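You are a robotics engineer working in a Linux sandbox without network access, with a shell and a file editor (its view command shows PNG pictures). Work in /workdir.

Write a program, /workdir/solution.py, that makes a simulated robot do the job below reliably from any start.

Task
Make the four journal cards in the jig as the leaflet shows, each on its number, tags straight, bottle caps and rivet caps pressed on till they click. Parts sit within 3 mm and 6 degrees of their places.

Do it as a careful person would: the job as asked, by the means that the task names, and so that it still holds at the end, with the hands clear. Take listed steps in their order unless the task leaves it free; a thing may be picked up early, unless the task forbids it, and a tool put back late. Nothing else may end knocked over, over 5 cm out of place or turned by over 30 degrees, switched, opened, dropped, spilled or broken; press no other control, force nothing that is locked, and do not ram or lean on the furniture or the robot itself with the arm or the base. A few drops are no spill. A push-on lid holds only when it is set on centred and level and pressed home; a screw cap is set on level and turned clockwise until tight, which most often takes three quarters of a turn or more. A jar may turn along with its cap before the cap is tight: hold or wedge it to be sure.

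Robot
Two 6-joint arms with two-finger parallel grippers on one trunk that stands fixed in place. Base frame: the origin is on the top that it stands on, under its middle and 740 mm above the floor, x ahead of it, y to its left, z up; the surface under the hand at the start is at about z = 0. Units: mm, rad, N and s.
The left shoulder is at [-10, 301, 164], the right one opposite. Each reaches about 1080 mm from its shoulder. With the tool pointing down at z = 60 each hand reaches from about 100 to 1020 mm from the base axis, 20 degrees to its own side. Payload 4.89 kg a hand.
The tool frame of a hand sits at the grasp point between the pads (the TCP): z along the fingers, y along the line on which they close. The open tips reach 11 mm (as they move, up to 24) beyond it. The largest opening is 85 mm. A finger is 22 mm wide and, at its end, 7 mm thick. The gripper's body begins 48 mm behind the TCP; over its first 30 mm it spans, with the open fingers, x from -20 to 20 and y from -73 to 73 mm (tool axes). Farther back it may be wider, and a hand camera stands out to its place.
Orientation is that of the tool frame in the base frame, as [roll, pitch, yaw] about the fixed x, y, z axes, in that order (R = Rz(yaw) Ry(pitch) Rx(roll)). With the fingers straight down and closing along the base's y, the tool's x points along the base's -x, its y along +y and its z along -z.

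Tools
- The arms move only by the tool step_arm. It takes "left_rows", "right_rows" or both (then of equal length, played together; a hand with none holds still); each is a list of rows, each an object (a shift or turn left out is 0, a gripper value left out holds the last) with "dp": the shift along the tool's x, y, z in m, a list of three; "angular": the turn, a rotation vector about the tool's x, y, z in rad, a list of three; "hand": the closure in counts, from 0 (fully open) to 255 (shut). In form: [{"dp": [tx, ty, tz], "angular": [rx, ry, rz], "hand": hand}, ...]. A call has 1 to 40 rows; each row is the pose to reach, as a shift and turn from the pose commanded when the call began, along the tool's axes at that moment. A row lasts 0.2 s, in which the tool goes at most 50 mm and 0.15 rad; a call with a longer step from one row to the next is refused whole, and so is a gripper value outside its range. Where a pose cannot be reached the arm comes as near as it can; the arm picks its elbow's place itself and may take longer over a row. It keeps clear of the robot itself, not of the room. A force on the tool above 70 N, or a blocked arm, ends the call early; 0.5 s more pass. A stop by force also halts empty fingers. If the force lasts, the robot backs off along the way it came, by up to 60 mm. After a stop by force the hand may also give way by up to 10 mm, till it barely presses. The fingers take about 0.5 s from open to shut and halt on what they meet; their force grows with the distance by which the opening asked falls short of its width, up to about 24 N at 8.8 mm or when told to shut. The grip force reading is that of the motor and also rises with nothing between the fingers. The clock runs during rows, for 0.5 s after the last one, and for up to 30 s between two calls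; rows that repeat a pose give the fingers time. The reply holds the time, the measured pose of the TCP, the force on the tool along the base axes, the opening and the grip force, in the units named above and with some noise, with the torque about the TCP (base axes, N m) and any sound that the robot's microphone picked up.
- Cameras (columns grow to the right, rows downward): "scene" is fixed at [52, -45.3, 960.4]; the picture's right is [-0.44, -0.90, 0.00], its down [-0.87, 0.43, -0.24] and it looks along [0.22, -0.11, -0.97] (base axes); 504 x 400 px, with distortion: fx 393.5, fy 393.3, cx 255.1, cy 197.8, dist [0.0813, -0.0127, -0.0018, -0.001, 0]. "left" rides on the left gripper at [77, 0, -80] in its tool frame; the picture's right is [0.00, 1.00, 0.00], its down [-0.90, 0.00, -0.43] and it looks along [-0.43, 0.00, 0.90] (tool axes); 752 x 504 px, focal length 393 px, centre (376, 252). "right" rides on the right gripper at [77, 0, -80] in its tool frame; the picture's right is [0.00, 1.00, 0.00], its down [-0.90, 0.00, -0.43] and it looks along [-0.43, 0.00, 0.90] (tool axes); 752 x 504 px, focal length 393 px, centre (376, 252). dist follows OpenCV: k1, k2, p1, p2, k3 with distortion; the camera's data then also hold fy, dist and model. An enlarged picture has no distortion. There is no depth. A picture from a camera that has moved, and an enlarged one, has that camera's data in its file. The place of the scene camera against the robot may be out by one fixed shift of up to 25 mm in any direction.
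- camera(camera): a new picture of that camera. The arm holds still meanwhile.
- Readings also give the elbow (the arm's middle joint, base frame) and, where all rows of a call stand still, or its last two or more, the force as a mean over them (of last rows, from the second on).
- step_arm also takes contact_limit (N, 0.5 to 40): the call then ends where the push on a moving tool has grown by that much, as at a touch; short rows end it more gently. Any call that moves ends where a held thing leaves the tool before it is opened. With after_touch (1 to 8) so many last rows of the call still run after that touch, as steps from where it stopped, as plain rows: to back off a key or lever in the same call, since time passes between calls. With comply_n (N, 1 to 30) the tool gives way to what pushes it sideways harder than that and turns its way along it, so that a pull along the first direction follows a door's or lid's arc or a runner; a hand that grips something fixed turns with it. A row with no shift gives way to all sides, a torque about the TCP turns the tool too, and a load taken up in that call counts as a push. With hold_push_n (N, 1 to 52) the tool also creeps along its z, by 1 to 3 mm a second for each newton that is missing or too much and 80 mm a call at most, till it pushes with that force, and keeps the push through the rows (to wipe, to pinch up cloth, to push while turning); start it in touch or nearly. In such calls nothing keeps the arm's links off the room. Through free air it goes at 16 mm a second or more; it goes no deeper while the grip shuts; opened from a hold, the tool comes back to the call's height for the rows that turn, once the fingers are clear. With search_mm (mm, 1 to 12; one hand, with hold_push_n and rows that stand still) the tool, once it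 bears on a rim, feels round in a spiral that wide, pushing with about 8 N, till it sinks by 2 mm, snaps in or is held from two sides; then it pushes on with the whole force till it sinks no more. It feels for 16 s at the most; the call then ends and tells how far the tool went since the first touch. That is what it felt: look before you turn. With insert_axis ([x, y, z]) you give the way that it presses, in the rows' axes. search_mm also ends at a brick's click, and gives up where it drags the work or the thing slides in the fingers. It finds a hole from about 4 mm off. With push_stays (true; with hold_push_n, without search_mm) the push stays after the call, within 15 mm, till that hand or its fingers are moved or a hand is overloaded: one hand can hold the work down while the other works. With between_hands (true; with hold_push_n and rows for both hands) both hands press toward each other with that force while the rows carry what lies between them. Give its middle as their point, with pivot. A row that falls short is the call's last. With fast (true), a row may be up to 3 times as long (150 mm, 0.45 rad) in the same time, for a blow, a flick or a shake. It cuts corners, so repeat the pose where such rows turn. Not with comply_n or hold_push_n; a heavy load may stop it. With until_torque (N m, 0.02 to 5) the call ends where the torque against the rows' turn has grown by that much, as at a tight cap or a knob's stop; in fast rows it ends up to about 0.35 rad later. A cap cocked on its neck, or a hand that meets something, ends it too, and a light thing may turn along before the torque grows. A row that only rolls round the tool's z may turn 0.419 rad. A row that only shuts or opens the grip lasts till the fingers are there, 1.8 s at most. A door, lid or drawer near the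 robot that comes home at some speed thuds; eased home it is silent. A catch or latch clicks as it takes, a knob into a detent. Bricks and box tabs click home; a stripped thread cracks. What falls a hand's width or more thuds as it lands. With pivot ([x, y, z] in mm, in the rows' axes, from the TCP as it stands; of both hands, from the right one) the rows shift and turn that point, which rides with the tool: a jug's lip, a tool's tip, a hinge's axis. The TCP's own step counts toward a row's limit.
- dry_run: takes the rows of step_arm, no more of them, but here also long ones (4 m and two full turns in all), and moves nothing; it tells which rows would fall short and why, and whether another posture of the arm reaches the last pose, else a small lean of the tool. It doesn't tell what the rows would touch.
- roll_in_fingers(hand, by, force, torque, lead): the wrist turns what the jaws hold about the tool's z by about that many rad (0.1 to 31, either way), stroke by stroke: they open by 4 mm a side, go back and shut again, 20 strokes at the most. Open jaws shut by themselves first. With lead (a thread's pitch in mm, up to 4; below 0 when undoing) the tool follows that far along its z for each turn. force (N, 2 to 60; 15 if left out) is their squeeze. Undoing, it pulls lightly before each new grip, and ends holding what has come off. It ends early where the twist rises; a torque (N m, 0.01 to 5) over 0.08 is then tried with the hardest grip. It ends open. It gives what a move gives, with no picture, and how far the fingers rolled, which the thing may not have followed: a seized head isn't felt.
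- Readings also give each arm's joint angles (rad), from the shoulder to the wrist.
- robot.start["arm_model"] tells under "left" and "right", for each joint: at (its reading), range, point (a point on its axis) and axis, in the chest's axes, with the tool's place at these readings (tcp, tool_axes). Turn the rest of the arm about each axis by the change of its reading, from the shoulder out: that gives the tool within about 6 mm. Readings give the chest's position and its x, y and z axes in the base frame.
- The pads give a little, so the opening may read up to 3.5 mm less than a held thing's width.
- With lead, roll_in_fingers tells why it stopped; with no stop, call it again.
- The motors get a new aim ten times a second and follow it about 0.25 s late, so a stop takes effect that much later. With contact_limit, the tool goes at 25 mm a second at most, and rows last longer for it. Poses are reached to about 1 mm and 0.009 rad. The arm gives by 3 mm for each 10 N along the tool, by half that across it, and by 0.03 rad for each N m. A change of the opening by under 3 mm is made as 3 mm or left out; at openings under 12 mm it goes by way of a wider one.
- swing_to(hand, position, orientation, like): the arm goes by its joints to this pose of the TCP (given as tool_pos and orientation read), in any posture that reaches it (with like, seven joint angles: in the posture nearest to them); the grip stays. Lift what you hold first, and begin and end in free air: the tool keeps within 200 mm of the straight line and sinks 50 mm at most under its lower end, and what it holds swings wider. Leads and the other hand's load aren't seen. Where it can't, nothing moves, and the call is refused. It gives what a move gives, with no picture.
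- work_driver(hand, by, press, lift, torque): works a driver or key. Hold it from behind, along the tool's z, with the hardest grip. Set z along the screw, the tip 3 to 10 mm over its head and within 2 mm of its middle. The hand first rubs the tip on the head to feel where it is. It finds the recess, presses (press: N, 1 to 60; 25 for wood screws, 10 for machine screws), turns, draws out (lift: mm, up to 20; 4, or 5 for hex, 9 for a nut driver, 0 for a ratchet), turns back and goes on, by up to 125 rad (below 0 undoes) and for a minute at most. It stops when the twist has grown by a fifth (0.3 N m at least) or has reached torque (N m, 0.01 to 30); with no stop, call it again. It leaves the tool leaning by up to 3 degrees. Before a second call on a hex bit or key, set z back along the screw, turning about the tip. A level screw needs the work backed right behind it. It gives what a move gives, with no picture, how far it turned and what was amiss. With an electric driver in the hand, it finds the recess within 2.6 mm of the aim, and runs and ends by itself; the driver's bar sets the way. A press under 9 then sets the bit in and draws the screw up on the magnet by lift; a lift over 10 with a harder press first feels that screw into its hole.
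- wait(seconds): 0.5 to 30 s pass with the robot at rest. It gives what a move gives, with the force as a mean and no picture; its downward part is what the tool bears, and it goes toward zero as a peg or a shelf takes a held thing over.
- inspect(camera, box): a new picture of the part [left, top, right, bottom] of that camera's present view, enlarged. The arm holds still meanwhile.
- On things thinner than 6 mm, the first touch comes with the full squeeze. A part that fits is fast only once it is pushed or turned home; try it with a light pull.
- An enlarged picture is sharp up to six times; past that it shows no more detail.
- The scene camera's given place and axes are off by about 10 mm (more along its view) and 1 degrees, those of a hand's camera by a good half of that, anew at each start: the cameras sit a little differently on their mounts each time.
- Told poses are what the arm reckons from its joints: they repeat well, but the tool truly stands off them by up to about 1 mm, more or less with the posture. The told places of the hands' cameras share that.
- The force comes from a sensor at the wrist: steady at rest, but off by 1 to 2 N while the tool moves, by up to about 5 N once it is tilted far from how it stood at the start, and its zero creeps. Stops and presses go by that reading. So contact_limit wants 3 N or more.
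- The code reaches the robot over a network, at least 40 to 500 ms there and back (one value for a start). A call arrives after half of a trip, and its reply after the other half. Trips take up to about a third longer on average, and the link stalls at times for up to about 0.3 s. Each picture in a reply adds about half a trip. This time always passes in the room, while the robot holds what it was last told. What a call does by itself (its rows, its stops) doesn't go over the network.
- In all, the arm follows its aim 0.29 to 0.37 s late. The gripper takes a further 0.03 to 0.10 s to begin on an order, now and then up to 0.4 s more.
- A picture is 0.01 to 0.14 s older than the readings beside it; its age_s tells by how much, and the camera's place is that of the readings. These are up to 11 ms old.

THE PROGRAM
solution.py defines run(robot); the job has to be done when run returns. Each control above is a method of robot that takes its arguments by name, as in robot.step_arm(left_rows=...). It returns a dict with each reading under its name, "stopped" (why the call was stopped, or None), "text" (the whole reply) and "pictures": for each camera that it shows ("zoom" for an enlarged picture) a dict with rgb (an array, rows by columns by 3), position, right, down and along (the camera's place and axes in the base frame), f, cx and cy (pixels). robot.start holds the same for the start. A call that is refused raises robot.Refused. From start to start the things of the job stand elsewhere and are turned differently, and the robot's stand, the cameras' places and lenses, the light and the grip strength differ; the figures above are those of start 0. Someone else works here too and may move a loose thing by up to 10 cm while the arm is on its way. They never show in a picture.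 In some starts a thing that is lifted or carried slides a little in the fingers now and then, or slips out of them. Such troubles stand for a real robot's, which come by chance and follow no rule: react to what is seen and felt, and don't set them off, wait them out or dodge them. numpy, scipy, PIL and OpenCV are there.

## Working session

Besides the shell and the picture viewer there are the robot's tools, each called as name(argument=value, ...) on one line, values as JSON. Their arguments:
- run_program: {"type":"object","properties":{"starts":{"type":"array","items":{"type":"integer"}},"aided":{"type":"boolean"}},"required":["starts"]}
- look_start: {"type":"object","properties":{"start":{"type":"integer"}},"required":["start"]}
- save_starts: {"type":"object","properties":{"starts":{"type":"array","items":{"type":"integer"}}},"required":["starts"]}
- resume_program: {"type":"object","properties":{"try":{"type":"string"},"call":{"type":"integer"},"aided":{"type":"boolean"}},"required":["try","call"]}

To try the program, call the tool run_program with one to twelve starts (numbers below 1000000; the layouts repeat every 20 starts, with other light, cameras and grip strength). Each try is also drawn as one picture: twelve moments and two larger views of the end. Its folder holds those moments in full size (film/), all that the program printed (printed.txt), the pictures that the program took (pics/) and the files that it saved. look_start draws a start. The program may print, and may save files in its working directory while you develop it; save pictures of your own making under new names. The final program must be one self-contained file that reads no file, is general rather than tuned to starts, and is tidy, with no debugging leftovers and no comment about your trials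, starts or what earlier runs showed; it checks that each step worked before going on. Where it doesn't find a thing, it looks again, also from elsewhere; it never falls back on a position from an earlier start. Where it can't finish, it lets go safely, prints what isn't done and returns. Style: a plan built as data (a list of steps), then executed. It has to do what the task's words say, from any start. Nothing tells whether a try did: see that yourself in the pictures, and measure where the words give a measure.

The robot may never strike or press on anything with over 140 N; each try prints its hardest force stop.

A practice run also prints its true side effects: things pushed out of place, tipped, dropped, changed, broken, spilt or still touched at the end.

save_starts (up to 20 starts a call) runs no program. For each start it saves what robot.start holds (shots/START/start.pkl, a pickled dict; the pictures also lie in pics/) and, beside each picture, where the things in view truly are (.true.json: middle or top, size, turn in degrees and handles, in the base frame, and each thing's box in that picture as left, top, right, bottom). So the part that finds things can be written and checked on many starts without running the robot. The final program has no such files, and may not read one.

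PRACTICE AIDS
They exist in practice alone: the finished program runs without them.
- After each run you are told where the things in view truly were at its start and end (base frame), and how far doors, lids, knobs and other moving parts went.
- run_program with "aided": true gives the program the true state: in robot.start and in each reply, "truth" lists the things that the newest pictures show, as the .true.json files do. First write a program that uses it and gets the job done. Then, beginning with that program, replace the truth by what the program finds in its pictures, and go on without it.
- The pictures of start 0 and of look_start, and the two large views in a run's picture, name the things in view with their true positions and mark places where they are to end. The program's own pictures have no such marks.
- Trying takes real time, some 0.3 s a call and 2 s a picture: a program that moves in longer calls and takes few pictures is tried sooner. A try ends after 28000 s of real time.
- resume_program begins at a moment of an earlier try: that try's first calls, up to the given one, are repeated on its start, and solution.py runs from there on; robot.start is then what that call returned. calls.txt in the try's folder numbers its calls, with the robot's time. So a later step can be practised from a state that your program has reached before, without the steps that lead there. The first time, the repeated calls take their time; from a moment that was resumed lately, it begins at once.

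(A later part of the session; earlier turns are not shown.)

```bash
cd /workdir && cat src/c_kin.py src/d_room.py src/f_hand.py
```

```text
# ---------------------------------------------------------------- the arm's shape

UPPER_ARM, FOREARM, WRIST_REACH, TOOL_LENGTH = 425.0, 392.0, 100.0, 242.0
SHOULDER_SIDE, FOREARM_SIDE, WRIST_SIDE = 138.0, 7.0, 134.0
FOLDED = 2.8
OPEN = 85.0
PAD_WIDTH, PAD_THICKNESS = 22.0, 7.0
CAMERA_MOUNT = Pose(np.array([77.0, 0.0, -80.0]),
                    rot([0, -25.5 * DEG, 0]) @ turn(np.pi / 2))


def tip_reach(gap):
    """How far the fingertips stand beyond the TCP at an opening."""
    return np.sqrt(57.15 ** 2 - (gap / 2 - 5.5) ** 2) - 32.85


def hand_balls(gap):
    """Balls (x, y, z, radius) in the tool frame over the hand's body, and over its fingers."""
    tip, half = tip_reach(gap), gap / 2
    body = [(0, 0, z, 41) for z in (-135, -115)]
    body += [(80, y, z, 22) for y in (-8, 8) for z in (-95, -108)]
    body += [(-41, y, z, 16) for y in (-9, 9) for z in (-88, -110)]
    fingers = []
    for side in (-1, 1):
        knuckle, elbow = np.array([55 + gap / 12, tip - 80 - gap / 8]), np.array([half + 26, tip - 44])
        body += [(0, side * 22, z, 23) for z in (-72, -90)]
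        for x in (-1, 1):
            body += [(6 * x, side * y, z, 9) for y, z in np.linspace(knuckle, elbow, 4)]
            body += [(13 * x, side * y, z, 7) for y, z in np.linspace((13, -70), (half + 8, tip - 37), 5)[1:]]
        for x in (-1, 0, 1):
            fingers += [(7.5 * x, side * (half + 3.5), tip - 3.5, 3.5)]
            fingers += [(11 * x, side * (half + out), tip, 0) for out in (0, PAD_THICKNESS)]
            fingers += [(5 * x, side * (half + 6), tip - back, 6.5) for back in (12, 22, 32)]
    return np.array(body, float), np.array(fingers, float)


class Linkage:
    """Kinematics of one arm; the left one is the mirror image of the right one."""

    def __init__(self, model, chest):
        self.base = np.array(chest, float) + model['point'][0]
        self.mirror = np.array([1.0, model['axis'][0][2], 1.0]).round()
        self.limits = np.delete(np.array(model['range'], float), 2, axis=0)

    def joints(self, pose):
        """Joint angles for a tool pose; NaN if it is out of reach."""
        x, z = pose.R[:, 0] * self.mirror, pose.R[:, 2] * self.mirror
        wrist = (pose.p - self.base) * self.mirror - TOOL_LENGTH * z
        radius = np.hypot(wrist[0], wrist[1])
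        if radius < WRIST_SIDE + 5:
            return np.full(6, np.nan)
        pan = np.arctan2(wrist[1], wrist[0]) - np.arcsin(WRIST_SIDE / radius)
        c, s = np.cos(pan), np.sin(pan)
        frame = np.array([[c, s, 0], [-s, c, 0], [0, 0, 1]])
        x, z, wrist = frame @ x, frame @ z, frame @ wrist
        slope = np.arctan2(-z[0], -z[2])
        a = np.array([np.cos(slope), 0, -np.sin(slope)])
        out, up = wrist[0] - WRIST_REACH * a[0], wrist[2] - WRIST_REACH * a[2]
        bend = (out ** 2 + up ** 2 - UPPER_ARM ** 2 - FOREARM ** 2) / (2 * UPPER_ARM * FOREARM)
        if abs(bend) > 1:
            return np.full(6, np.nan)
        elbow = np.arccos(bend)
        lift = np.arctan2(out, up) - np.arctan2(FOREARM * np.sin(elbow), UPPER_ARM + FOREARM * bend)
        b = np.array([z[1] * a[2], z[2] * a[0] - z[0] * a[2], -z[1] * a[0]])
        return np.array([pan, lift, elbow, lift + elbow - slope, np.arccos(z[1]),
                         np.arctan2(-x @ b, -x @ a)])

    def slack(self, q):
        """Least distance of the joints from their limits and from a stretched or folded elbow."""
        q = np.atleast_2d(q)
        ends = np.minimum(q - self.limits[:, 0], self.limits[:, 1] - q).min(axis=1)
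        return np.min([ends, (q[:, 2] - 0.2) / 2, FOLDED - q[:, 2]], axis=0)

    def frames(self, q):
        """Shoulder axis, elbow, wrist joints, wrist axis, TCP and tool axes for rows of angles."""
        q = np.atleast_2d(q)[:, :, None]
        zero = 0 * q[:, 0]
        u = np.hstack([np.cos(q[:, 0]), np.sin(q[:, 0]), zero])
        v = np.hstack([-np.sin(q[:, 0]), np.cos(q[:, 0]), zero])
        bent, slope = q[:, 1] + q[:, 2], q[:, 1] + q[:, 2] - q[:, 3]
        elbow = UPPER_ARM * (np.sin(q[:, 1]) * u + np.cos(q[:, 1]) * UP) + FOREARM_SIDE * v
        first = elbow + FOREARM * (np.sin(bent) * u + np.cos(bent) * UP)
        a = np.cos(slope) * u - np.sin(slope) * UP
        second = first + (WRIST_SIDE - FOREARM_SIDE) * v
        z = np.cos(q[:, 4]) * v + np.sin(q[:, 4]) * np.cross(v, a)
        x = -np.cos(q[:, 5]) * a - np.sin(q[:, 5]) * np.cross(z, a)
        tcp = second + WRIST_REACH * a + TOOL_LENGTH * z
        v, a, x, z = (w * self.mirror for w in (v, a, x, z))
        elbow, first, second, tcp = (w * self.mirror + self.base for w in (elbow, first, second, tcp))
        return v, elbow, first, second, a, tcp, np.stack([x, np.cross(z, x), z], axis=-1)

    def poses(self, q):
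        return [Pose(p, R) for p, R in zip(*self.frames(q)[-2:])]

    def balls(self, q, gap):
        """Centres (a row for each posture) and radii of balls over the parts of the arm."""
        v, elbow, first, second, a, tcp, axes = self.frames(q)
        z, base = axes[:, :, 2], self.base + 0 * v
        shoulder, knee = base + SHOULDER_SIDE * v, elbow + (SHOULDER_SIDE - FOREARM_SIDE) * v

        def rods(*spans):
            centres = [one + t * (two - one) for one, two, _, n in spans for t in np.linspace(0, 1, n)]
            return np.stack(centres, axis=1), np.array([r for _, _, r, n in spans for _ in range(n)])

        body, fingers = ((tcp[:, None] + np.einsum('nij,mj->nmi', axes, b[:, :3]), b[:, 3]) for b in hand_balls(gap))
        root = shoulder + 0.25 * (knee - shoulder)
        return {'column': rods((base - 150 * UP, base - 50 * UP, 70, 3), (base, shoulder, 64, 3), (shoulder, root, 58, 3)),
                'arm': rods((root, knee, 56, 7), (knee, elbow + 15 * v, 58, 3), (elbow, first, 41, 9)),
                'wrist': rods((first - 20 * v, second, 42, 5), (second - 12 * a, second + (WRIST_REACH + 10) * a, 42, 5),
                              (tcp - (TOOL_LENGTH + 20) * z, tcp - 160 * z, 42, 4)),
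                'body': body, 'fingers': fingers}


# ---------------------------------------------------------------- obstacles

@dataclass(eq=False)
class Solid:
    """A box or upright cylinder; its pose sits in the middle of its foot."""
    pose: Pose
    size: tuple
    round: bool = False


def block(low, high):
    low, high = np.array(low, float), np.array(high, float)
    return Solid(Pose(at_height((low + high) / 2, low[2])), high - low)


def solids_of(thing):
    """The solids that a thing is made of."""
    pose, kind = thing.pose, thing.kind
    solids = [Solid(pose, kind.size, kind.round)]
    if kind is CARD:
        solids += [Solid(pose @ Pose.flat(*post, CARD.height), POST_SIZE, True) for post in (DAISY_POST, TAG_POST)]
    if kind is POCKET:
        for sx, sy in itertools.product((-1, 1), repeat=2):
            solids += [Solid(pose @ Pose.flat(sx * 40.4, sy * 30.3, 0), (15.8, 3.6, GUIDE_HEIGHT)),
                       Solid(pose @ Pose.flat(sx * 46.4, sy * 24.3, 0), (3.8, 15.6, GUIDE_HEIGHT))]
    return solids


def beyond(one, two):
    """The signed distance from a square corner, given those from its two faces."""
    return np.sqrt(np.maximum(one, 0) ** 2 + np.maximum(two, 0) ** 2) + np.minimum(np.maximum(one, two), 0)


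class Obstacles:
    """Distances to a set of solids and balls."""

    def __init__(self, solids, balls):
        axes, half = np.array([s.pose.R for s in solids]), np.array([s.size for s in solids], float) / 2
        middles = np.array([s.pose @ [0, 0, s.size[2] / 2] for s in solids])
        self.axes = axes.transpose(2, 0, 1).astype(np.float32)
        self.origin = np.einsum('sj,sjk->ks', middles, axes)[..., None].astype(np.float32)
        self.bend = (half[:, :1] * [[s.round] for s in solids]).astype(np.float32)
        self.half = half.T[..., None].astype(np.float32)
        self.balls = balls

    def distance(self, points):
        x, y, z = np.abs(self.axes @ points.T.astype(np.float32) - self.origin) - self.half
        solid = beyond(beyond(x + self.bend, y + self.bend) - self.bend, z)
        centres, radii = self.balls
        return np.minimum(solid.min(axis=0), (cdist(points, centres) - radii).min(axis=1))


# ---------------------------------------------------------------- a hand

MARGINS = {'arm': 8, 'wrist': 8, 'body': 3, 'fingers': 0}
SHUFFLES = np.random.default_rng(0).uniform(-1, 1, (90, 6)) * [12, 12, 12, 0.05, 0.05, 0.05]


def vantage(axes, point, distance, ahead, aside=0.0):
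    """The tool pose whose camera sees a point from that far, at those angles to the tool's z."""
    ray = np.array([-np.tan(ahead), np.tan(aside), 1])
    return Pose(point - axes @ (distance * ray / np.linalg.norm(ray) + CAMERA_MOUNT.p), axes)


def line(start, end, step):
    distance, angle = start.apart(end)
    count = 1 + int(max(distance / step, angle / 0.1))
    return [start.toward(end, k / count) for k in range(1, count + 1)]


class Hand:
    """One arm with its gripper and camera."""

    def __init__(self, robot, side):
        self.robot, self.side = robot, side
        self.arm = Linkage(robot.start['arm_model'][side], robot.start['chest position'])
        self.lens = robot.start['pictures'][side]
        self.home = Pose(self.arm.base + [140, -np.sign(self.arm.base[1]) * WRIST_SIDE, 396], pointing(0))
        self.correction, self.aligned = Pose(np.zeros(3)), False
        self.white = np.ones(3)
        self.load, self.hold = None, None
        self.heard = ''
        self.take_readings(robot.start)
        self.aim, self.trail = self.pose, []

    def take_readings(self, reply):
        self.pose = Pose(np.array(reply[f'{self.side}_tool_pos'], float),
                         Rotation.from_euler('xyz', reply[f'{self.side}_orientation']).as_matrix())
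        self.angles = np.delete(np.array(reply[f'{self.side}_joint angles'], float), 2)
        self.force = np.array(reply[f'{self.side}_force'], float)
        self.gap = reply[f'{self.side}_finger_gap']
        self.heard += str(reply.get('heard', ''))

    # ---- moving

    def play(self, poses, gap=None, **limits):
        """Run through poses, one row each; tells why the robot stopped early, if it did."""
        for first in range(0, len(poses), 40):
            path = [self.aim] + poses[first:first + 40]
            steps = [self.aim.inverse() @ pose for pose in path[1:]]
            rows = [{'dp': (step.p / 1000).tolist(), 'angular': rotvec(step.R).tolist()} for step in steps]
            if gap is not None:
                rows[0]['hand'] = int(np.clip(round(255 * (1 - gap / OPEN)), 0, 255))
            try:
                reply = self.robot.step_arm(**{f'{self.side}_rows': rows}, **limits)
            except self.robot.Refused as refusal:
                raise Trouble(f'a move was refused: {refusal}') from refusal
            self.take_readings(reply)
            self.aim = path[-1]
            if reply['stopped']:
                passed = [pose for one, two in zip(path, path[1:]) for pose in [one] + line(one, two, 0.3)]
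                self.aim = min(passed, key=lambda pose: np.dot(pose.apart(self.pose), [1, 100]))
                return reply['stopped']
        return None

    def follow(self, poses, gap=None):
        """Run through poses in free air and make sure that the hand got there."""
        stop = self.play(poses + poses[-1:], gap)
        distance, angle = self.pose.apart(poses[-1])
        self.check_grip()
        if stop or distance > 1.6 or angle > 0.012:
            self.aim = self.pose
            if stop or distance > 15 or angle > 0.06:
                raise Trouble(f'the {self.side} arm did not get to its pose ({stop or "out of reach"})')
            self.play(line(self.aim, poses[-1], 20) + poses[-1:])

    def settle(self, target, tolerance=0.45):
        """Go straight to a pose and correct the aim till the hand is there."""
        self.follow(line(self.aim, target, 15))
        for _ in range(4):
            error = target.p - self.pose.p
            if np.hypot(error[0], error[1]) <= tolerance:
                return
            self.aim = self.aim.shifted(-0.7 * error)
            self.play([target, target])

    def feel(self, stops, limit, step=1.5):
        """Creep through poses; tells whether something was touched on the way."""
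        poses = [pose for one, two in zip([self.aim] + stops, stops) for pose in line(one, two, step)]
        stop = self.play(poses, contact_limit=limit)
        self.check_grip()
        if not stop and self.pose.apart(stops[-1])[0] > limit / 2 + 1:
            self.aim = self.pose
            raise Trouble(f'the {self.side} arm does not reach down there')
        return bool(stop)

    def rise(self):
        """Draw the fingers straight back till they clear all the parts."""
        if self.aim.p[2] < HOVER - 3:
            start = self.aim.shifted(9 * UP)
            self.follow(line(self.aim, start, 5) + line(start, hovering(start), 14))

    def grip(self, gap):
        self.play([self.aim] * 3, gap)

    @property
    def carried(self):
        """The pose of the part in the fingers."""
        return self.pose @ self.hold.tool.inverse()

    def check_grip(self):
        if self.load and self.gap < HANDLING[self.load.kind].width - 3:
            raise Dropped(f'the {self.load} is not in the fingers')

    # ---- planning

    def clearance(self, poses, gap, obstacles):
        """The least room, in each pose, round the fingers and round the rest of the arm."""
        result = np.full((2, len(poses)), -np.inf)
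        angles = np.array([self.arm.joints(pose) for pose in poses])
        within = np.isfinite(angles[:, 0])
        if not within.any():
            return result
        balls = self.arm.balls(angles[within], gap)
        room = {'joints': 200 * self.arm.slack(angles[within]) - 12}
        for name, margin in MARGINS.items():
            centres, radii = balls[name]
            distance = obstacles.distance(centres.reshape(-1, 3)).reshape(len(centres), -1)
            room[name] = (distance - radii).min(axis=1) - margin
        for one, two in itertools.product(('body', 'fingers'), ('column', 'arm')):
            between = np.linalg.norm(balls[one][0][:, :, None] - balls[two][0][:, None], axis=3)
            room[one, two] = (between - balls[one][1][:, None] - balls[two][1]).min(axis=(1, 2)) - 30
        result[:, within] = room.pop('fingers'), np.min(list(room.values()), axis=0)
        return result

    def effort(self, pose):
        """How far the joints have to turn to a pose."""
        return np.abs(self.arm.joints(pose) - self.angles).max()

    def bulk(self, pose, margin=0.0):
        """Centres and radii of balls over the whole arm with the tool in a pose."""
        balls = self.arm.balls(self.arm.joints(pose), self.gap).values()
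        return np.vstack([centres[0] for centres, _ in balls]), np.concatenate([radii for _, radii in balls]) + margin

    def leg(self, start, end, level):
        """Poses from one to another as the joints would go or, if level, swinging evenly round the base."""
        ends = np.array([self.arm.joints(start), self.arm.joints(end)])
        one, two = start.p - self.arm.base, end.p - self.arm.base
        sweep = wrap(np.arctan2(two[1], two[0]) - np.arctan2(one[1], one[0]))
        two = turn(-sweep) @ two
        count = 1 + int(np.abs(ends[1] - ends[0]).max() / 0.12)
        while True:
            shares = np.arange(1, count + 1) / count
            poses = self.arm.poses(ends[0] + shares[:, None] * (ends[1] - ends[0]))
            if level:
                poses = [Pose(self.arm.base + turn(t * sweep) @ (one + t * (two - one)), pose.R)
                         for t, pose in zip(shares, poses)]
            steps = np.max([a.apart(b) for a, b in zip([start] + poses, poses)], axis=0)
            excess = np.max(steps / [28 if self.load else 42, 0.13])
            if excess <= 1:
                return poses
            count = 1 + int(count * excess)

    def retreat(self, pose, gap, obstacles):
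        """Small steps from a pose, each into more room, till there is enough or no more to be had."""
        poses, room = [pose], self.clearance([pose], gap, obstacles).min()
        while room < 10:
            options = [poses[-1] @ nudge(twist) for twist in SHUFFLES]
            rooms = self.clearance(options, gap, obstacles).min(axis=0)
            if rooms.max() <= room + 0.3:
                break
            poses, room = poses + [options[rooms.argmax()]], rooms.max()
        return poses

    def route(self, goal, gap, obstacles):
        """Poses that lead to a goal clear of everything, or None."""
        if self.clearance([goal], gap, obstacles).min() < -9:
            return None
        leaving, arriving = (self.retreat(pose, gap, obstacles) for pose in (self.aim, goal))
        middle = self.link(leaving[-1], arriving[-1], gap, obstacles)
        return middle and leaving[1:] + middle + arriving[-2::-1]

    def link(self, start, goal, gap, obstacles):
        """Free poses from a start to a goal, by way of other stops if need be; or None."""
        stops = [start, goal, self.home]
        for pose in stops[:2]:
            inward = at_height(self.arm.base - pose.p, 0)
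            ways = -pose.R[:, 2], UP, inward / np.linalg.norm(inward), [1, 0, 0], [0, -np.sign(pose.p[1]), 0]
            stops += [pose.shifted(np.multiply(way, length)) for way in ways for length in (70, 180)]
            stops += [Pose(np.array([350, 0.8 * pose.p[1] + y, z]), pointing(other.yaw + np.pi))
                      for other in stops[:2] for y in (0, 0.3 * self.arm.base[1]) for z in (130, 320)]
        stops += self.trail
        room = self.clearance(stops, gap, obstacles).min(axis=0)
        needed = min(8, *(room[:2] - 1))
        if not np.isfinite(needed):
            return None
        stops = [stop for stop, free in zip(stops, room >= needed) if free]
        angles = np.array([self.arm.joints(stop) for stop in stops])
        lengths, legs = 1 + cdist(angles, angles), {}
        while True:
            before = dijkstra(lengths, indices=1, return_predecessors=True)[1]
            poses, at = [], 0
            if before[at] < 0:
                return None
            while at != 1:
                hop = at, before[at]
                if hop not in legs:
                    tries = (self.leg(stops[hop[0]], stops[hop[1]], level) for level in (True, False))
                    legs[hop] = next((leg for leg in tries if self.clearance(leg, gap, obstacles).min() >= needed), None)
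                if not legs[hop]:
                    lengths[hop] = lengths[hop[::-1]] = np.inf
                    break
                poses, at = poses + poses[-1:] + legs[hop], hop[1]
            else:
                return poses

    # ---- looking

    def hidden(self, pose, points, solids):
        """The share of the points that the arm or these solids hide from the camera."""
        shares = np.linspace(0.03, 0.6, 12)[:, None, None]
        rays = (points + shares * (pose @ CAMERA_MOUNT.p - points)).reshape(-1, 3)
        return (Obstacles(solids, self.bulk(pose)).distance(rays).reshape(len(shares), -1) < 0).any(axis=0).mean()

    def blockers(self, pose):
        """The parts of the gripper that are in front of the camera."""
        tip, half = tip_reach(self.gap), self.gap / 2
        boxes = [block((-21, -76, tip - 110), (21, 76, tip - 62))]
        for side in (-1, 1):
            for inner, outer, width, back, front in ((0, 14, 13, 40, -2), (-1, 24, 15, 52, 30), (-1, 45, 19, 64, 46)):
                low, high = sorted((side * (half + inner), side * (half + outer)))
                boxes.append(block((-width, low, tip - back), (width, high, tip - front)))
        return [Solid(pose @ box.pose, box.size) for box in boxes]

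    def shoot(self, points=None):
        """A picture enlarged to take in these points, or the whole view."""
        size = np.array(self.lens['rgb'].shape[1::-1], float)
        middle, half = size / 2, size / 2
        if points is not None:
            local = (self.pose @ CAMERA_MOUNT @ self.correction).inverse() @ points
            pixels = self.lens['f'] * local[:, :2] / np.maximum(local[:, 2:], 1) + [self.lens['cx'], self.lens['cy']]
            low, high = np.clip(pixels.min(axis=0), 0, size), np.clip(pixels.max(axis=0), 0, size)
            half = size / 2 * np.clip(((high - low) / size).max(), 1 / 6, 1)
            middle = np.clip((low + high) / 2, half, size - half)
        box = [int(round(v)) for v in (*(middle - half), *(middle + half))]
        picture = self.robot.inspect(camera=self.side, box=box)['pictures']['zoom']
        load = [Solid(self.carried @ Pose(-2 * UP), np.add(self.load.kind.size, 4))] if self.load else []
        return Shot(picture, self, self.blockers(self.pose), load)
```

```bash
cd /workdir && cat src/g_hold.py src/hh_plan.py
```

```text
# ---------------------------------------------------------------- ways to hold a part

@dataclass
class Handling:
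    """How a kind of part is held and fitted; heights count from its foot."""
    width: float            # between the pads
    play: float             # by how much more they open to come down over it
    squeeze: float          # by how much less they are told to open when they hold it
    headings: tuple         # of the hand against the part, in degrees
    pitch: int              # the step, in degrees, by which the part may be spun
    span: float             # half the length along which the pads have to bear
    bearing: tuple          # the heights at which they can bear
    depths: tuple           # to which the fingertips may go, the best first
    lying: float            # the foot's height where the part is laid out
    stand: tuple            # the size of what it lies on there
    lead: float             # how far above its seat it first meets the posts or guides
    engaged: float          # how far above its seat it is safe to let go
    loose: float = 0.0      # how far above its seat it rests till it is pressed on
    middle: float = 0.0     # where along its x it is held
    room: float = 0.0       # for the fingertips below its seat

    @property
    def spins(self):
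        return [spun(angle * DEG) for angle in range(0, 360, self.pitch)]


HANDLING = {
    CARD: Handling(56, 12, 4.5, (0, 180), 360, 5, (2.5,), (-3.5, -6, 0), 17, (72, 42), 5, 3.5, room=7),
    DAISY: Handling(36.9, 10, 4.5, (15,), 30, 4.9, (2.5,), (-2.6, -4, -6, 0), 17, (16, 16), 8, 5.5),
    CAP: Handling(29, 10, 4.5, (0,), 30, 0, (2.2,), (-1.8, -4, 0), 15, (16, 16), 5, 3.8, 1.3),
    TAG: Handling(18, 10, 4.5, (0, 180), 360, 3, (2.5,), (-2.6, -4, -6, 0), 17, (26, 8), 8, 5.5, middle=-6),
    RIVET: Handling(13, 8, 8, (0,), 10, 0, (0, 2, 4, 6.5), (0,), 4, (), 5, 3.8, 1.9)}
LEANS = np.array([0, 6, 12, 18, 24, 30, 37, 45, 53, 60]) * DEG
RIGHTING_TILT = 22 * DEG
HOVER = 82.0


@dataclass(eq=False)
class Hold:
    tool: Pose              # in the part's frame
    before: float           # the part's tilt where it is picked up
    after: float            # and where it is set down
    grounded: bool          # whether the fingertips go down to the surface that it lies on
    cost: float
    spin: float = 0.0       # of the tool round the part's axis, from the plane in which the part tips


def hovering(tool):
    """The pose, straight back from this one, in which the fingers clear all the parts."""
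    return tool.shifted(tool.R[:, 2] * min(0, tool.p[2] - HOVER) / -tool.R[2, 2])


def tips_below(tool, width, level):
    """How far the fingertips reach below a level."""
    return level - (tool @ [[side * PAD_WIDTH / 2, 0, tip_reach(width)] for side in (-1, 1)])[:, 2].min()


def purchase(way, tool):
    """How far from their edges the pads bear on a part."""
    points = tool.inverse() @ [[(x, 0, z) for x in (-way.span, way.span)] for z in way.bearing]
    inside = np.minimum(tip_reach(way.width) - points[..., 2], (PAD_WIDTH / 2 - np.abs(points[..., 0])) / 1.5)
    return inside.min(axis=1).max()


def shifts_of(kind, before, after, lean, depth):
    """The holds that differ only in where along the pads' ends the part sits."""
    way, holds = HANDLING[kind], []
    for shift in np.arange(-14.0, 15):
        axes = pointing(0, -lean if before else lean)
        tool = Pose([shift, 0, 0] - tip_reach(way.width) * axes[:, 2], axes)
        tool = kind.stance(before).inverse() @ tool.shifted(tips_below(tool, way.width, depth) * UP)
        grip, down = purchase(way, tool), kind.stance(after) @ tool
        drop = max(0, tips_below(down, way.width, 0)) if after != before else 0
        steepest = max(lean, np.pi - down.tilt)
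        if grip > 0.4 and drop < 5 and steepest < LEANS[-1] + 0.01:
            cost = steepest / DEG / 6 + 1.5 * max(0, 3.5 - grip) ** 2 - 0.05 * grip + 0.02 * abs(shift) + 0.3 * drop ** 2
            holds.append(Hold(tool, before, after, depth == 0, cost + 10 * after))
    return holds


def holds_of(kind):
    """The ways to hold a part, the best first; those that tip it toward upright come before those that do not."""
    way, holds = HANDLING[kind], []
    for before, lean, (rank, depth) in itertools.product(kind.tilts, LEANS, enumerate(way.depths)):
        for after in {before, {0: 0, np.pi / 2: RIGHTING_TILT, np.pi: np.pi / 2}[before]}:
            shifts = shifts_of(kind, before, after, lean, depth)
            if shifts:
                best = min(range(len(shifts)), key=lambda k: shifts[k].cost)
                for hold, heading, mirror in itertools.product(
                        shifts[best::-2] if kind is RIVET and not before else [shifts[best]], way.headings, (0, np.pi)):
                    holds.append(replace(hold, tool=Pose.flat(way.middle, 0, 0, heading * DEG) @ hold.tool @ spun(mirror),
                                         cost=hold.cost + (8 if rank and hold.grounded else 1.5 * rank)))
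    return sorted(holds, key=lambda hold: hold.cost)


HOLDS = {kind: holds_of(kind) for kind in HANDLING}


# ---------------------------------------------------------------- choosing hand and hold

AWKWARD = 14.0      # the cost of a grasp from which on dragging the part clear is considered


@dataclass
class Place:
    """Somewhere to set a part down."""
    pose: Pose
    cost: float = 0.0
    room: float = 0.0       # for the fingertips below it
    loose: float = 0.0      # how far above it the part comes to rest
    drop: float = 7.0       # from how high the part may be let go


@dataclass
class Grasp:
    cost: float
    hand: Hand = None
    hold: Hold = None
    goal: Pose = None       # the part's pose in the frame of its seat; None if it is laid down on the way
    haul: np.ndarray = None     # if it is not lifted: the way along which the shut fingertips drag it


class Planner:
    """Finds the ways in which the arms can get at the parts."""

    def __init__(self, cell):
        self.cell = cell
        self.tried = []
        self.blocked = []

    def strain(self, hand, tools, gaps, without):
        """The cost of working in each of these poses; infinite where the arm does not fit."""
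        obstacles = self.cell.obstacles(hand, self.cell.near(tools[0].p, 260, without))
        room = np.full((2, len(tools)), np.inf)
        for gap, share in [(gap, 0) for gap in gaps] + [(gaps[0], 0.4), (gaps[0], 1)]:
            open_yet = np.flatnonzero((room[0] > 1) & (room[1] > -4))
            if len(open_yet):
                poses = [tools[k].shifted(2 * UP + share * (hovering(tools[k]).p - tools[k].p)) for k in open_yet]
                room[:, open_yet] = np.minimum(room[:, open_yet], hand.clearance(poses, gap, obstacles))
        fingers, rest = room
        cost = 3 * np.maximum(0, 2 - fingers) + np.maximum(0, 24 - rest) / 8 + 2 * np.maximum(0, -rest)
        return np.where((fingers > 1) & (rest > -4), cost + (hand is not self.cell.active) / 2, np.inf)

    def setting(self, hand, part, hold, place):
        """The tool poses that set a held part down at a place, one for each spin, and their costs."""
        way = HANDLING[part.kind]
        down = part.kind.stance(hold.after) @ spun(-hold.spin) @ hold.tool
        lift = max(place.loose, tips_below(down, way.width, -place.room))
        tools = [place.pose @ spin @ down.shifted(lift * UP) for spin in way.spins]
        costs = self.strain(hand, tools, (way.width + RELEASE,), part) + (np.inf if lift > place.drop else place.cost)
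        if hold.after == np.pi / 2:
            costs = costs + np.roll(costs, len(costs) // 2)
        return tools, costs

    def best(self, part, places, limit, direct):
        """The cheapest grasp, under a limit, that gets a part to one of these places."""
        way, best = HANDLING[part.kind], Grasp(limit)
        spins, weight = way.spins, 2 if direct else 1
        for hold in HOLDS[part.kind]:
            if weight * hold.cost + min(place.cost for place in places) >= best.cost:
                break
            if abs(hold.before - part.pose.tilt) > np.pi / 4 or direct and hold.before:
                continue
            picks = [part.pose @ spin @ hold.tool for spin in spins]
            repeats = np.array([sum(np.dot(tool.apart(other), [1, 30]) < 12 for other in self.tried) for tool in picks])
            for hand in (hand for hand in self.cell.hands if hand.aligned):
                picking = weight * hold.cost + 1.5 * repeats + self.strain(hand, picks, (way.width + way.play, way.width), part)
                for place in places:
                    if picking.min() + place.cost >= best.cost:
                        break
                    puts, putting = self.setting(hand, part, hold, place)
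                    first, last = (np.nan_to_num([hand.arm.joints(tool)[5] for tool in tools]) for tools in (picks, puts))
                    costs = ((picking + 0.1 * np.abs(first - hand.angles[5]))[:, None] + putting
                             + 0.1 * np.abs(first[:, None] - last) - 0.5 * np.eye(len(spins)))
                    i, j = np.unravel_index(costs.argmin(), costs.shape)
                    if costs[i, j] < best.cost:
                        best = Grasp(costs[i, j], hand, replace(hold, tool=spins[i] @ hold.tool, spin=spins[i].yaw),
                                     spins[j] @ spins[i].inverse() if direct else None)
        return best

    def direct(self, part, seat, limit):
        way = HANDLING[part.kind]
        return self.best(part, [Place(seat, 0, way.room, way.loose, way.engaged - 1.2)], limit, True)

    def spots(self, part, seat):
        """Free places from which a part could go on to its seat, the best first."""
        cell, kind = self.cell, part.kind
        spots = [Place(pose @ spun(angle), room=7) for other, pose in cell.stands if other is kind
                 for angle in ((0,) if kind.round else (0, np.pi))]
        grid = [Pose.flat(x, seat.p[1] + y, 0, -np.pi / 2) for x in range(150, 490, 20) for y in range(-240, 300, 30)]
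        others = Obstacles([*cell.tall, *cell.solids(part)[1:]], (np.array([hand.arm.base for hand in cell.hands]), 170))
        room = others.distance(np.array([pose.p + 4 * UP for pose in grid])) - kind.radius
        for pose in sorted(itertools.compress(grid, room > 22), key=lambda pose: np.linalg.norm(pose.p - seat.p)):
            if all(np.linalg.norm(pose.p - spot.pose.p) > 90 for spot in spots if not spot.room):
                spots.append(Place(pose))
        taken = [(thing.pose.p, thing.kind.radius) for thing in cell.loose if thing is not part]
        taken += [(point, 0) for point in self.blocked]
        spots = [spot for spot in spots
                 if all(np.hypot(*(spot.pose.p - point)[:2]) > min(radius, 25) + min(kind.radius, 25) + 5 for point, radius in taken)]
        for spot in spots:
            spot.cost = self.direct(Thing(kind, spot.pose), seat, 6 if kind is RIVET else 30).cost
        return sorted(spots, key=lambda spot: spot.cost)

    def outlets(self, part):
        """The ways along which a part can slide on its surface to where it is easy to get at, with their costs."""
        cell, foot = self.cell, at_height(part.middle, (part.pose @ part.kind.rims[..., :3])[..., 2].min())
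        solids, bases = cell.near(foot, 200, part), (np.array([hand.arm.base for hand in cell.hands]), 170)
        below = [solid for solid in solids if solid.pose.p[2] + solid.size[2] < foot[2] + 2]
        floor, others = Obstacles(below, bases), Obstacles([*cell.tall, *(s for s in solids if s not in below)], bases)
        axes = [pointing(heading * DEG, lean * DEG) for heading in range(0, 360, 45) for lean in (0, 12, 24)]
        outlets = []
        for angle, length in itertools.product(range(0, 360, 20), (30, 60, 90, 120)):
            way = turn(angle * DEG) @ [length, 0, 0]
            track = foot + np.linspace(0, 1, 13)[:, None] * way
            room = others.distance(track + 5 * UP) - part.kind.radius
            if floor.distance(track).max() < 2 and room.min() > min(3, room[0] - 0.5):
                tools = [Pose(track[-1] + 3 * UP - tip_reach(0) * R[:, 2] + PAD_WIDTH / 2 * abs(R[2, 0]) * UP, R) for R in axes]
                width = HANDLING[part.kind].width
                cost = min(self.strain(hand, tools, (width + 8,), part).min() for hand in cell.hands if hand.aligned)
                outlets.append((min(cost, 12) + length / 40, way))
        return sorted(outlets, key=lambda outlet: outlet[0])[:12]

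    def touches(self, hand, part):
        """Poses with the most room in which the lowest edge of a hand's shut fingertips is on top of a part."""
        top = at_height(part.middle, (part.pose @ part.kind.rims[..., :3])[..., 2].max())
        tips = np.array(list(itertools.product((-11, 11), (-PAD_THICKNESS, PAD_THICKNESS), [tip_reach(0)])))
        obstacles, dice = self.cell.obstacles(hand, self.cell.near(top, 260, part)), np.random.default_rng(len(self.tried))
        angles = dice.uniform([-np.pi, 0, -np.pi], [np.pi, LEANS[-1], np.pi], (1200, 3))
        for spread in (0.2, 0.1, 0.05, 0.0):
            tools = []
            for heading, lean, roll in angles:
                axes = pointing(heading, min(lean, LEANS[-1])) @ turn(roll)
                weights = np.exp(-tips @ axes[2] / 1.5)
                tools.append(Pose(top - axes @ np.average(tips, axis=0, weights=weights), axes))
            order = np.argsort(-np.minimum(*hand.clearance([t.shifted(2 * UP) for t in tools], 0, obstacles) * [[8], [1]]))[:30]
            angles = np.repeat(angles[order], 10, axis=0) + dice.normal(0, spread, (300, 3))
        return [tools[k] for k in order]

    def haul(self, part):
        """The grasp in which the shut fingertips press on a part in a nook and drag it out."""
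        best, outlets = Grasp(np.inf), self.outlets(part)
        for hand in (hand for hand in self.cell.hands if hand.aligned and outlets):
            touches = self.touches(hand, part)
            for cost, way in outlets:
                tools = [tool.shifted(-1.5 * way / np.linalg.norm(way)) for tool in touches]
                costs = cost + np.max([self.strain(hand, [tool.shifted(share * way) for tool in tools], (0,), part)
                                       for share in (0, 0.3, 0.6, 1)], axis=0)
                if costs.min() < best.cost:
                    hold = Hold(part.pose.inverse() @ tools[costs.argmin()], part.pose.tilt, part.pose.tilt, False, 0)
                    best = Grasp(costs.min(), hand, hold, haul=way)
        return best

    def choose(self, part, seat):
        """The grasp that takes a part to its seat or, if that is awkward, to a spot on the way."""
        penalty = 5 if part.kind is RIVET else 12
        grasp = self.direct(part, seat, penalty + 6)
        if grasp.hand is None:
            spots = self.spots(part, seat)
            relay = self.best(part, spots, np.inf, False) if spots else Grasp(np.inf)
            if relay.cost > AWKWARD + 10 * part.pose.tilt:
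                haul = self.haul(part)
                relay = haul if haul.cost + 10 * part.pose.tilt + AWKWARD / 2 < relay.cost else relay
            grasp = self.direct(part, seat, relay.cost + penalty) if relay.haul is None else relay
            grasp = grasp if grasp.hand else relay
        if grasp.hand is None:
            part.rough, part.put_off = True, part.put_off + 1
            raise Trouble(f'neither hand can get at the {part}')
        return grasp

    def landing(self, hand, seat):
        """The tool pose in which the held part is best laid down."""
        options = [option for spot in self.spots(hand.load, seat)
                   for option in zip(*self.setting(hand, hand.load, hand.hold, spot)) if np.isfinite(option[1])]
        if not options:
            raise Trouble(f'there is no free spot for the {hand.load}')
        return min(options, key=lambda option: option[1] + 0.3 * hand.effort(option[0]))[0]

    def presser(self, part, seat):
        """The hand and the pose in which its shut fingertips rest on a cap that is home."""
        options = []
        for hand, lean in itertools.product(self.cell.hands, (0, 6, -6, 12, -12)):
            axes = [pointing(heading * DEG, lean * DEG) for heading in range(0, 360, 15)]
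            tools = [Pose(seat @ [0, 0, part.kind.height] - tip_reach(0) * R[:, 2], R) for R in axes]
            options += [(cost + abs(lean) + 0.3 * hand.effort(tool), hand, tool)
                        for cost, tool in zip(self.strain(hand, tools, (0,), part), tools) if np.isfinite(cost)]
        if not options:
            raise Trouble(f'neither hand can press the {part}')
        return min(options, key=lambda option: option[0])[1:]
```

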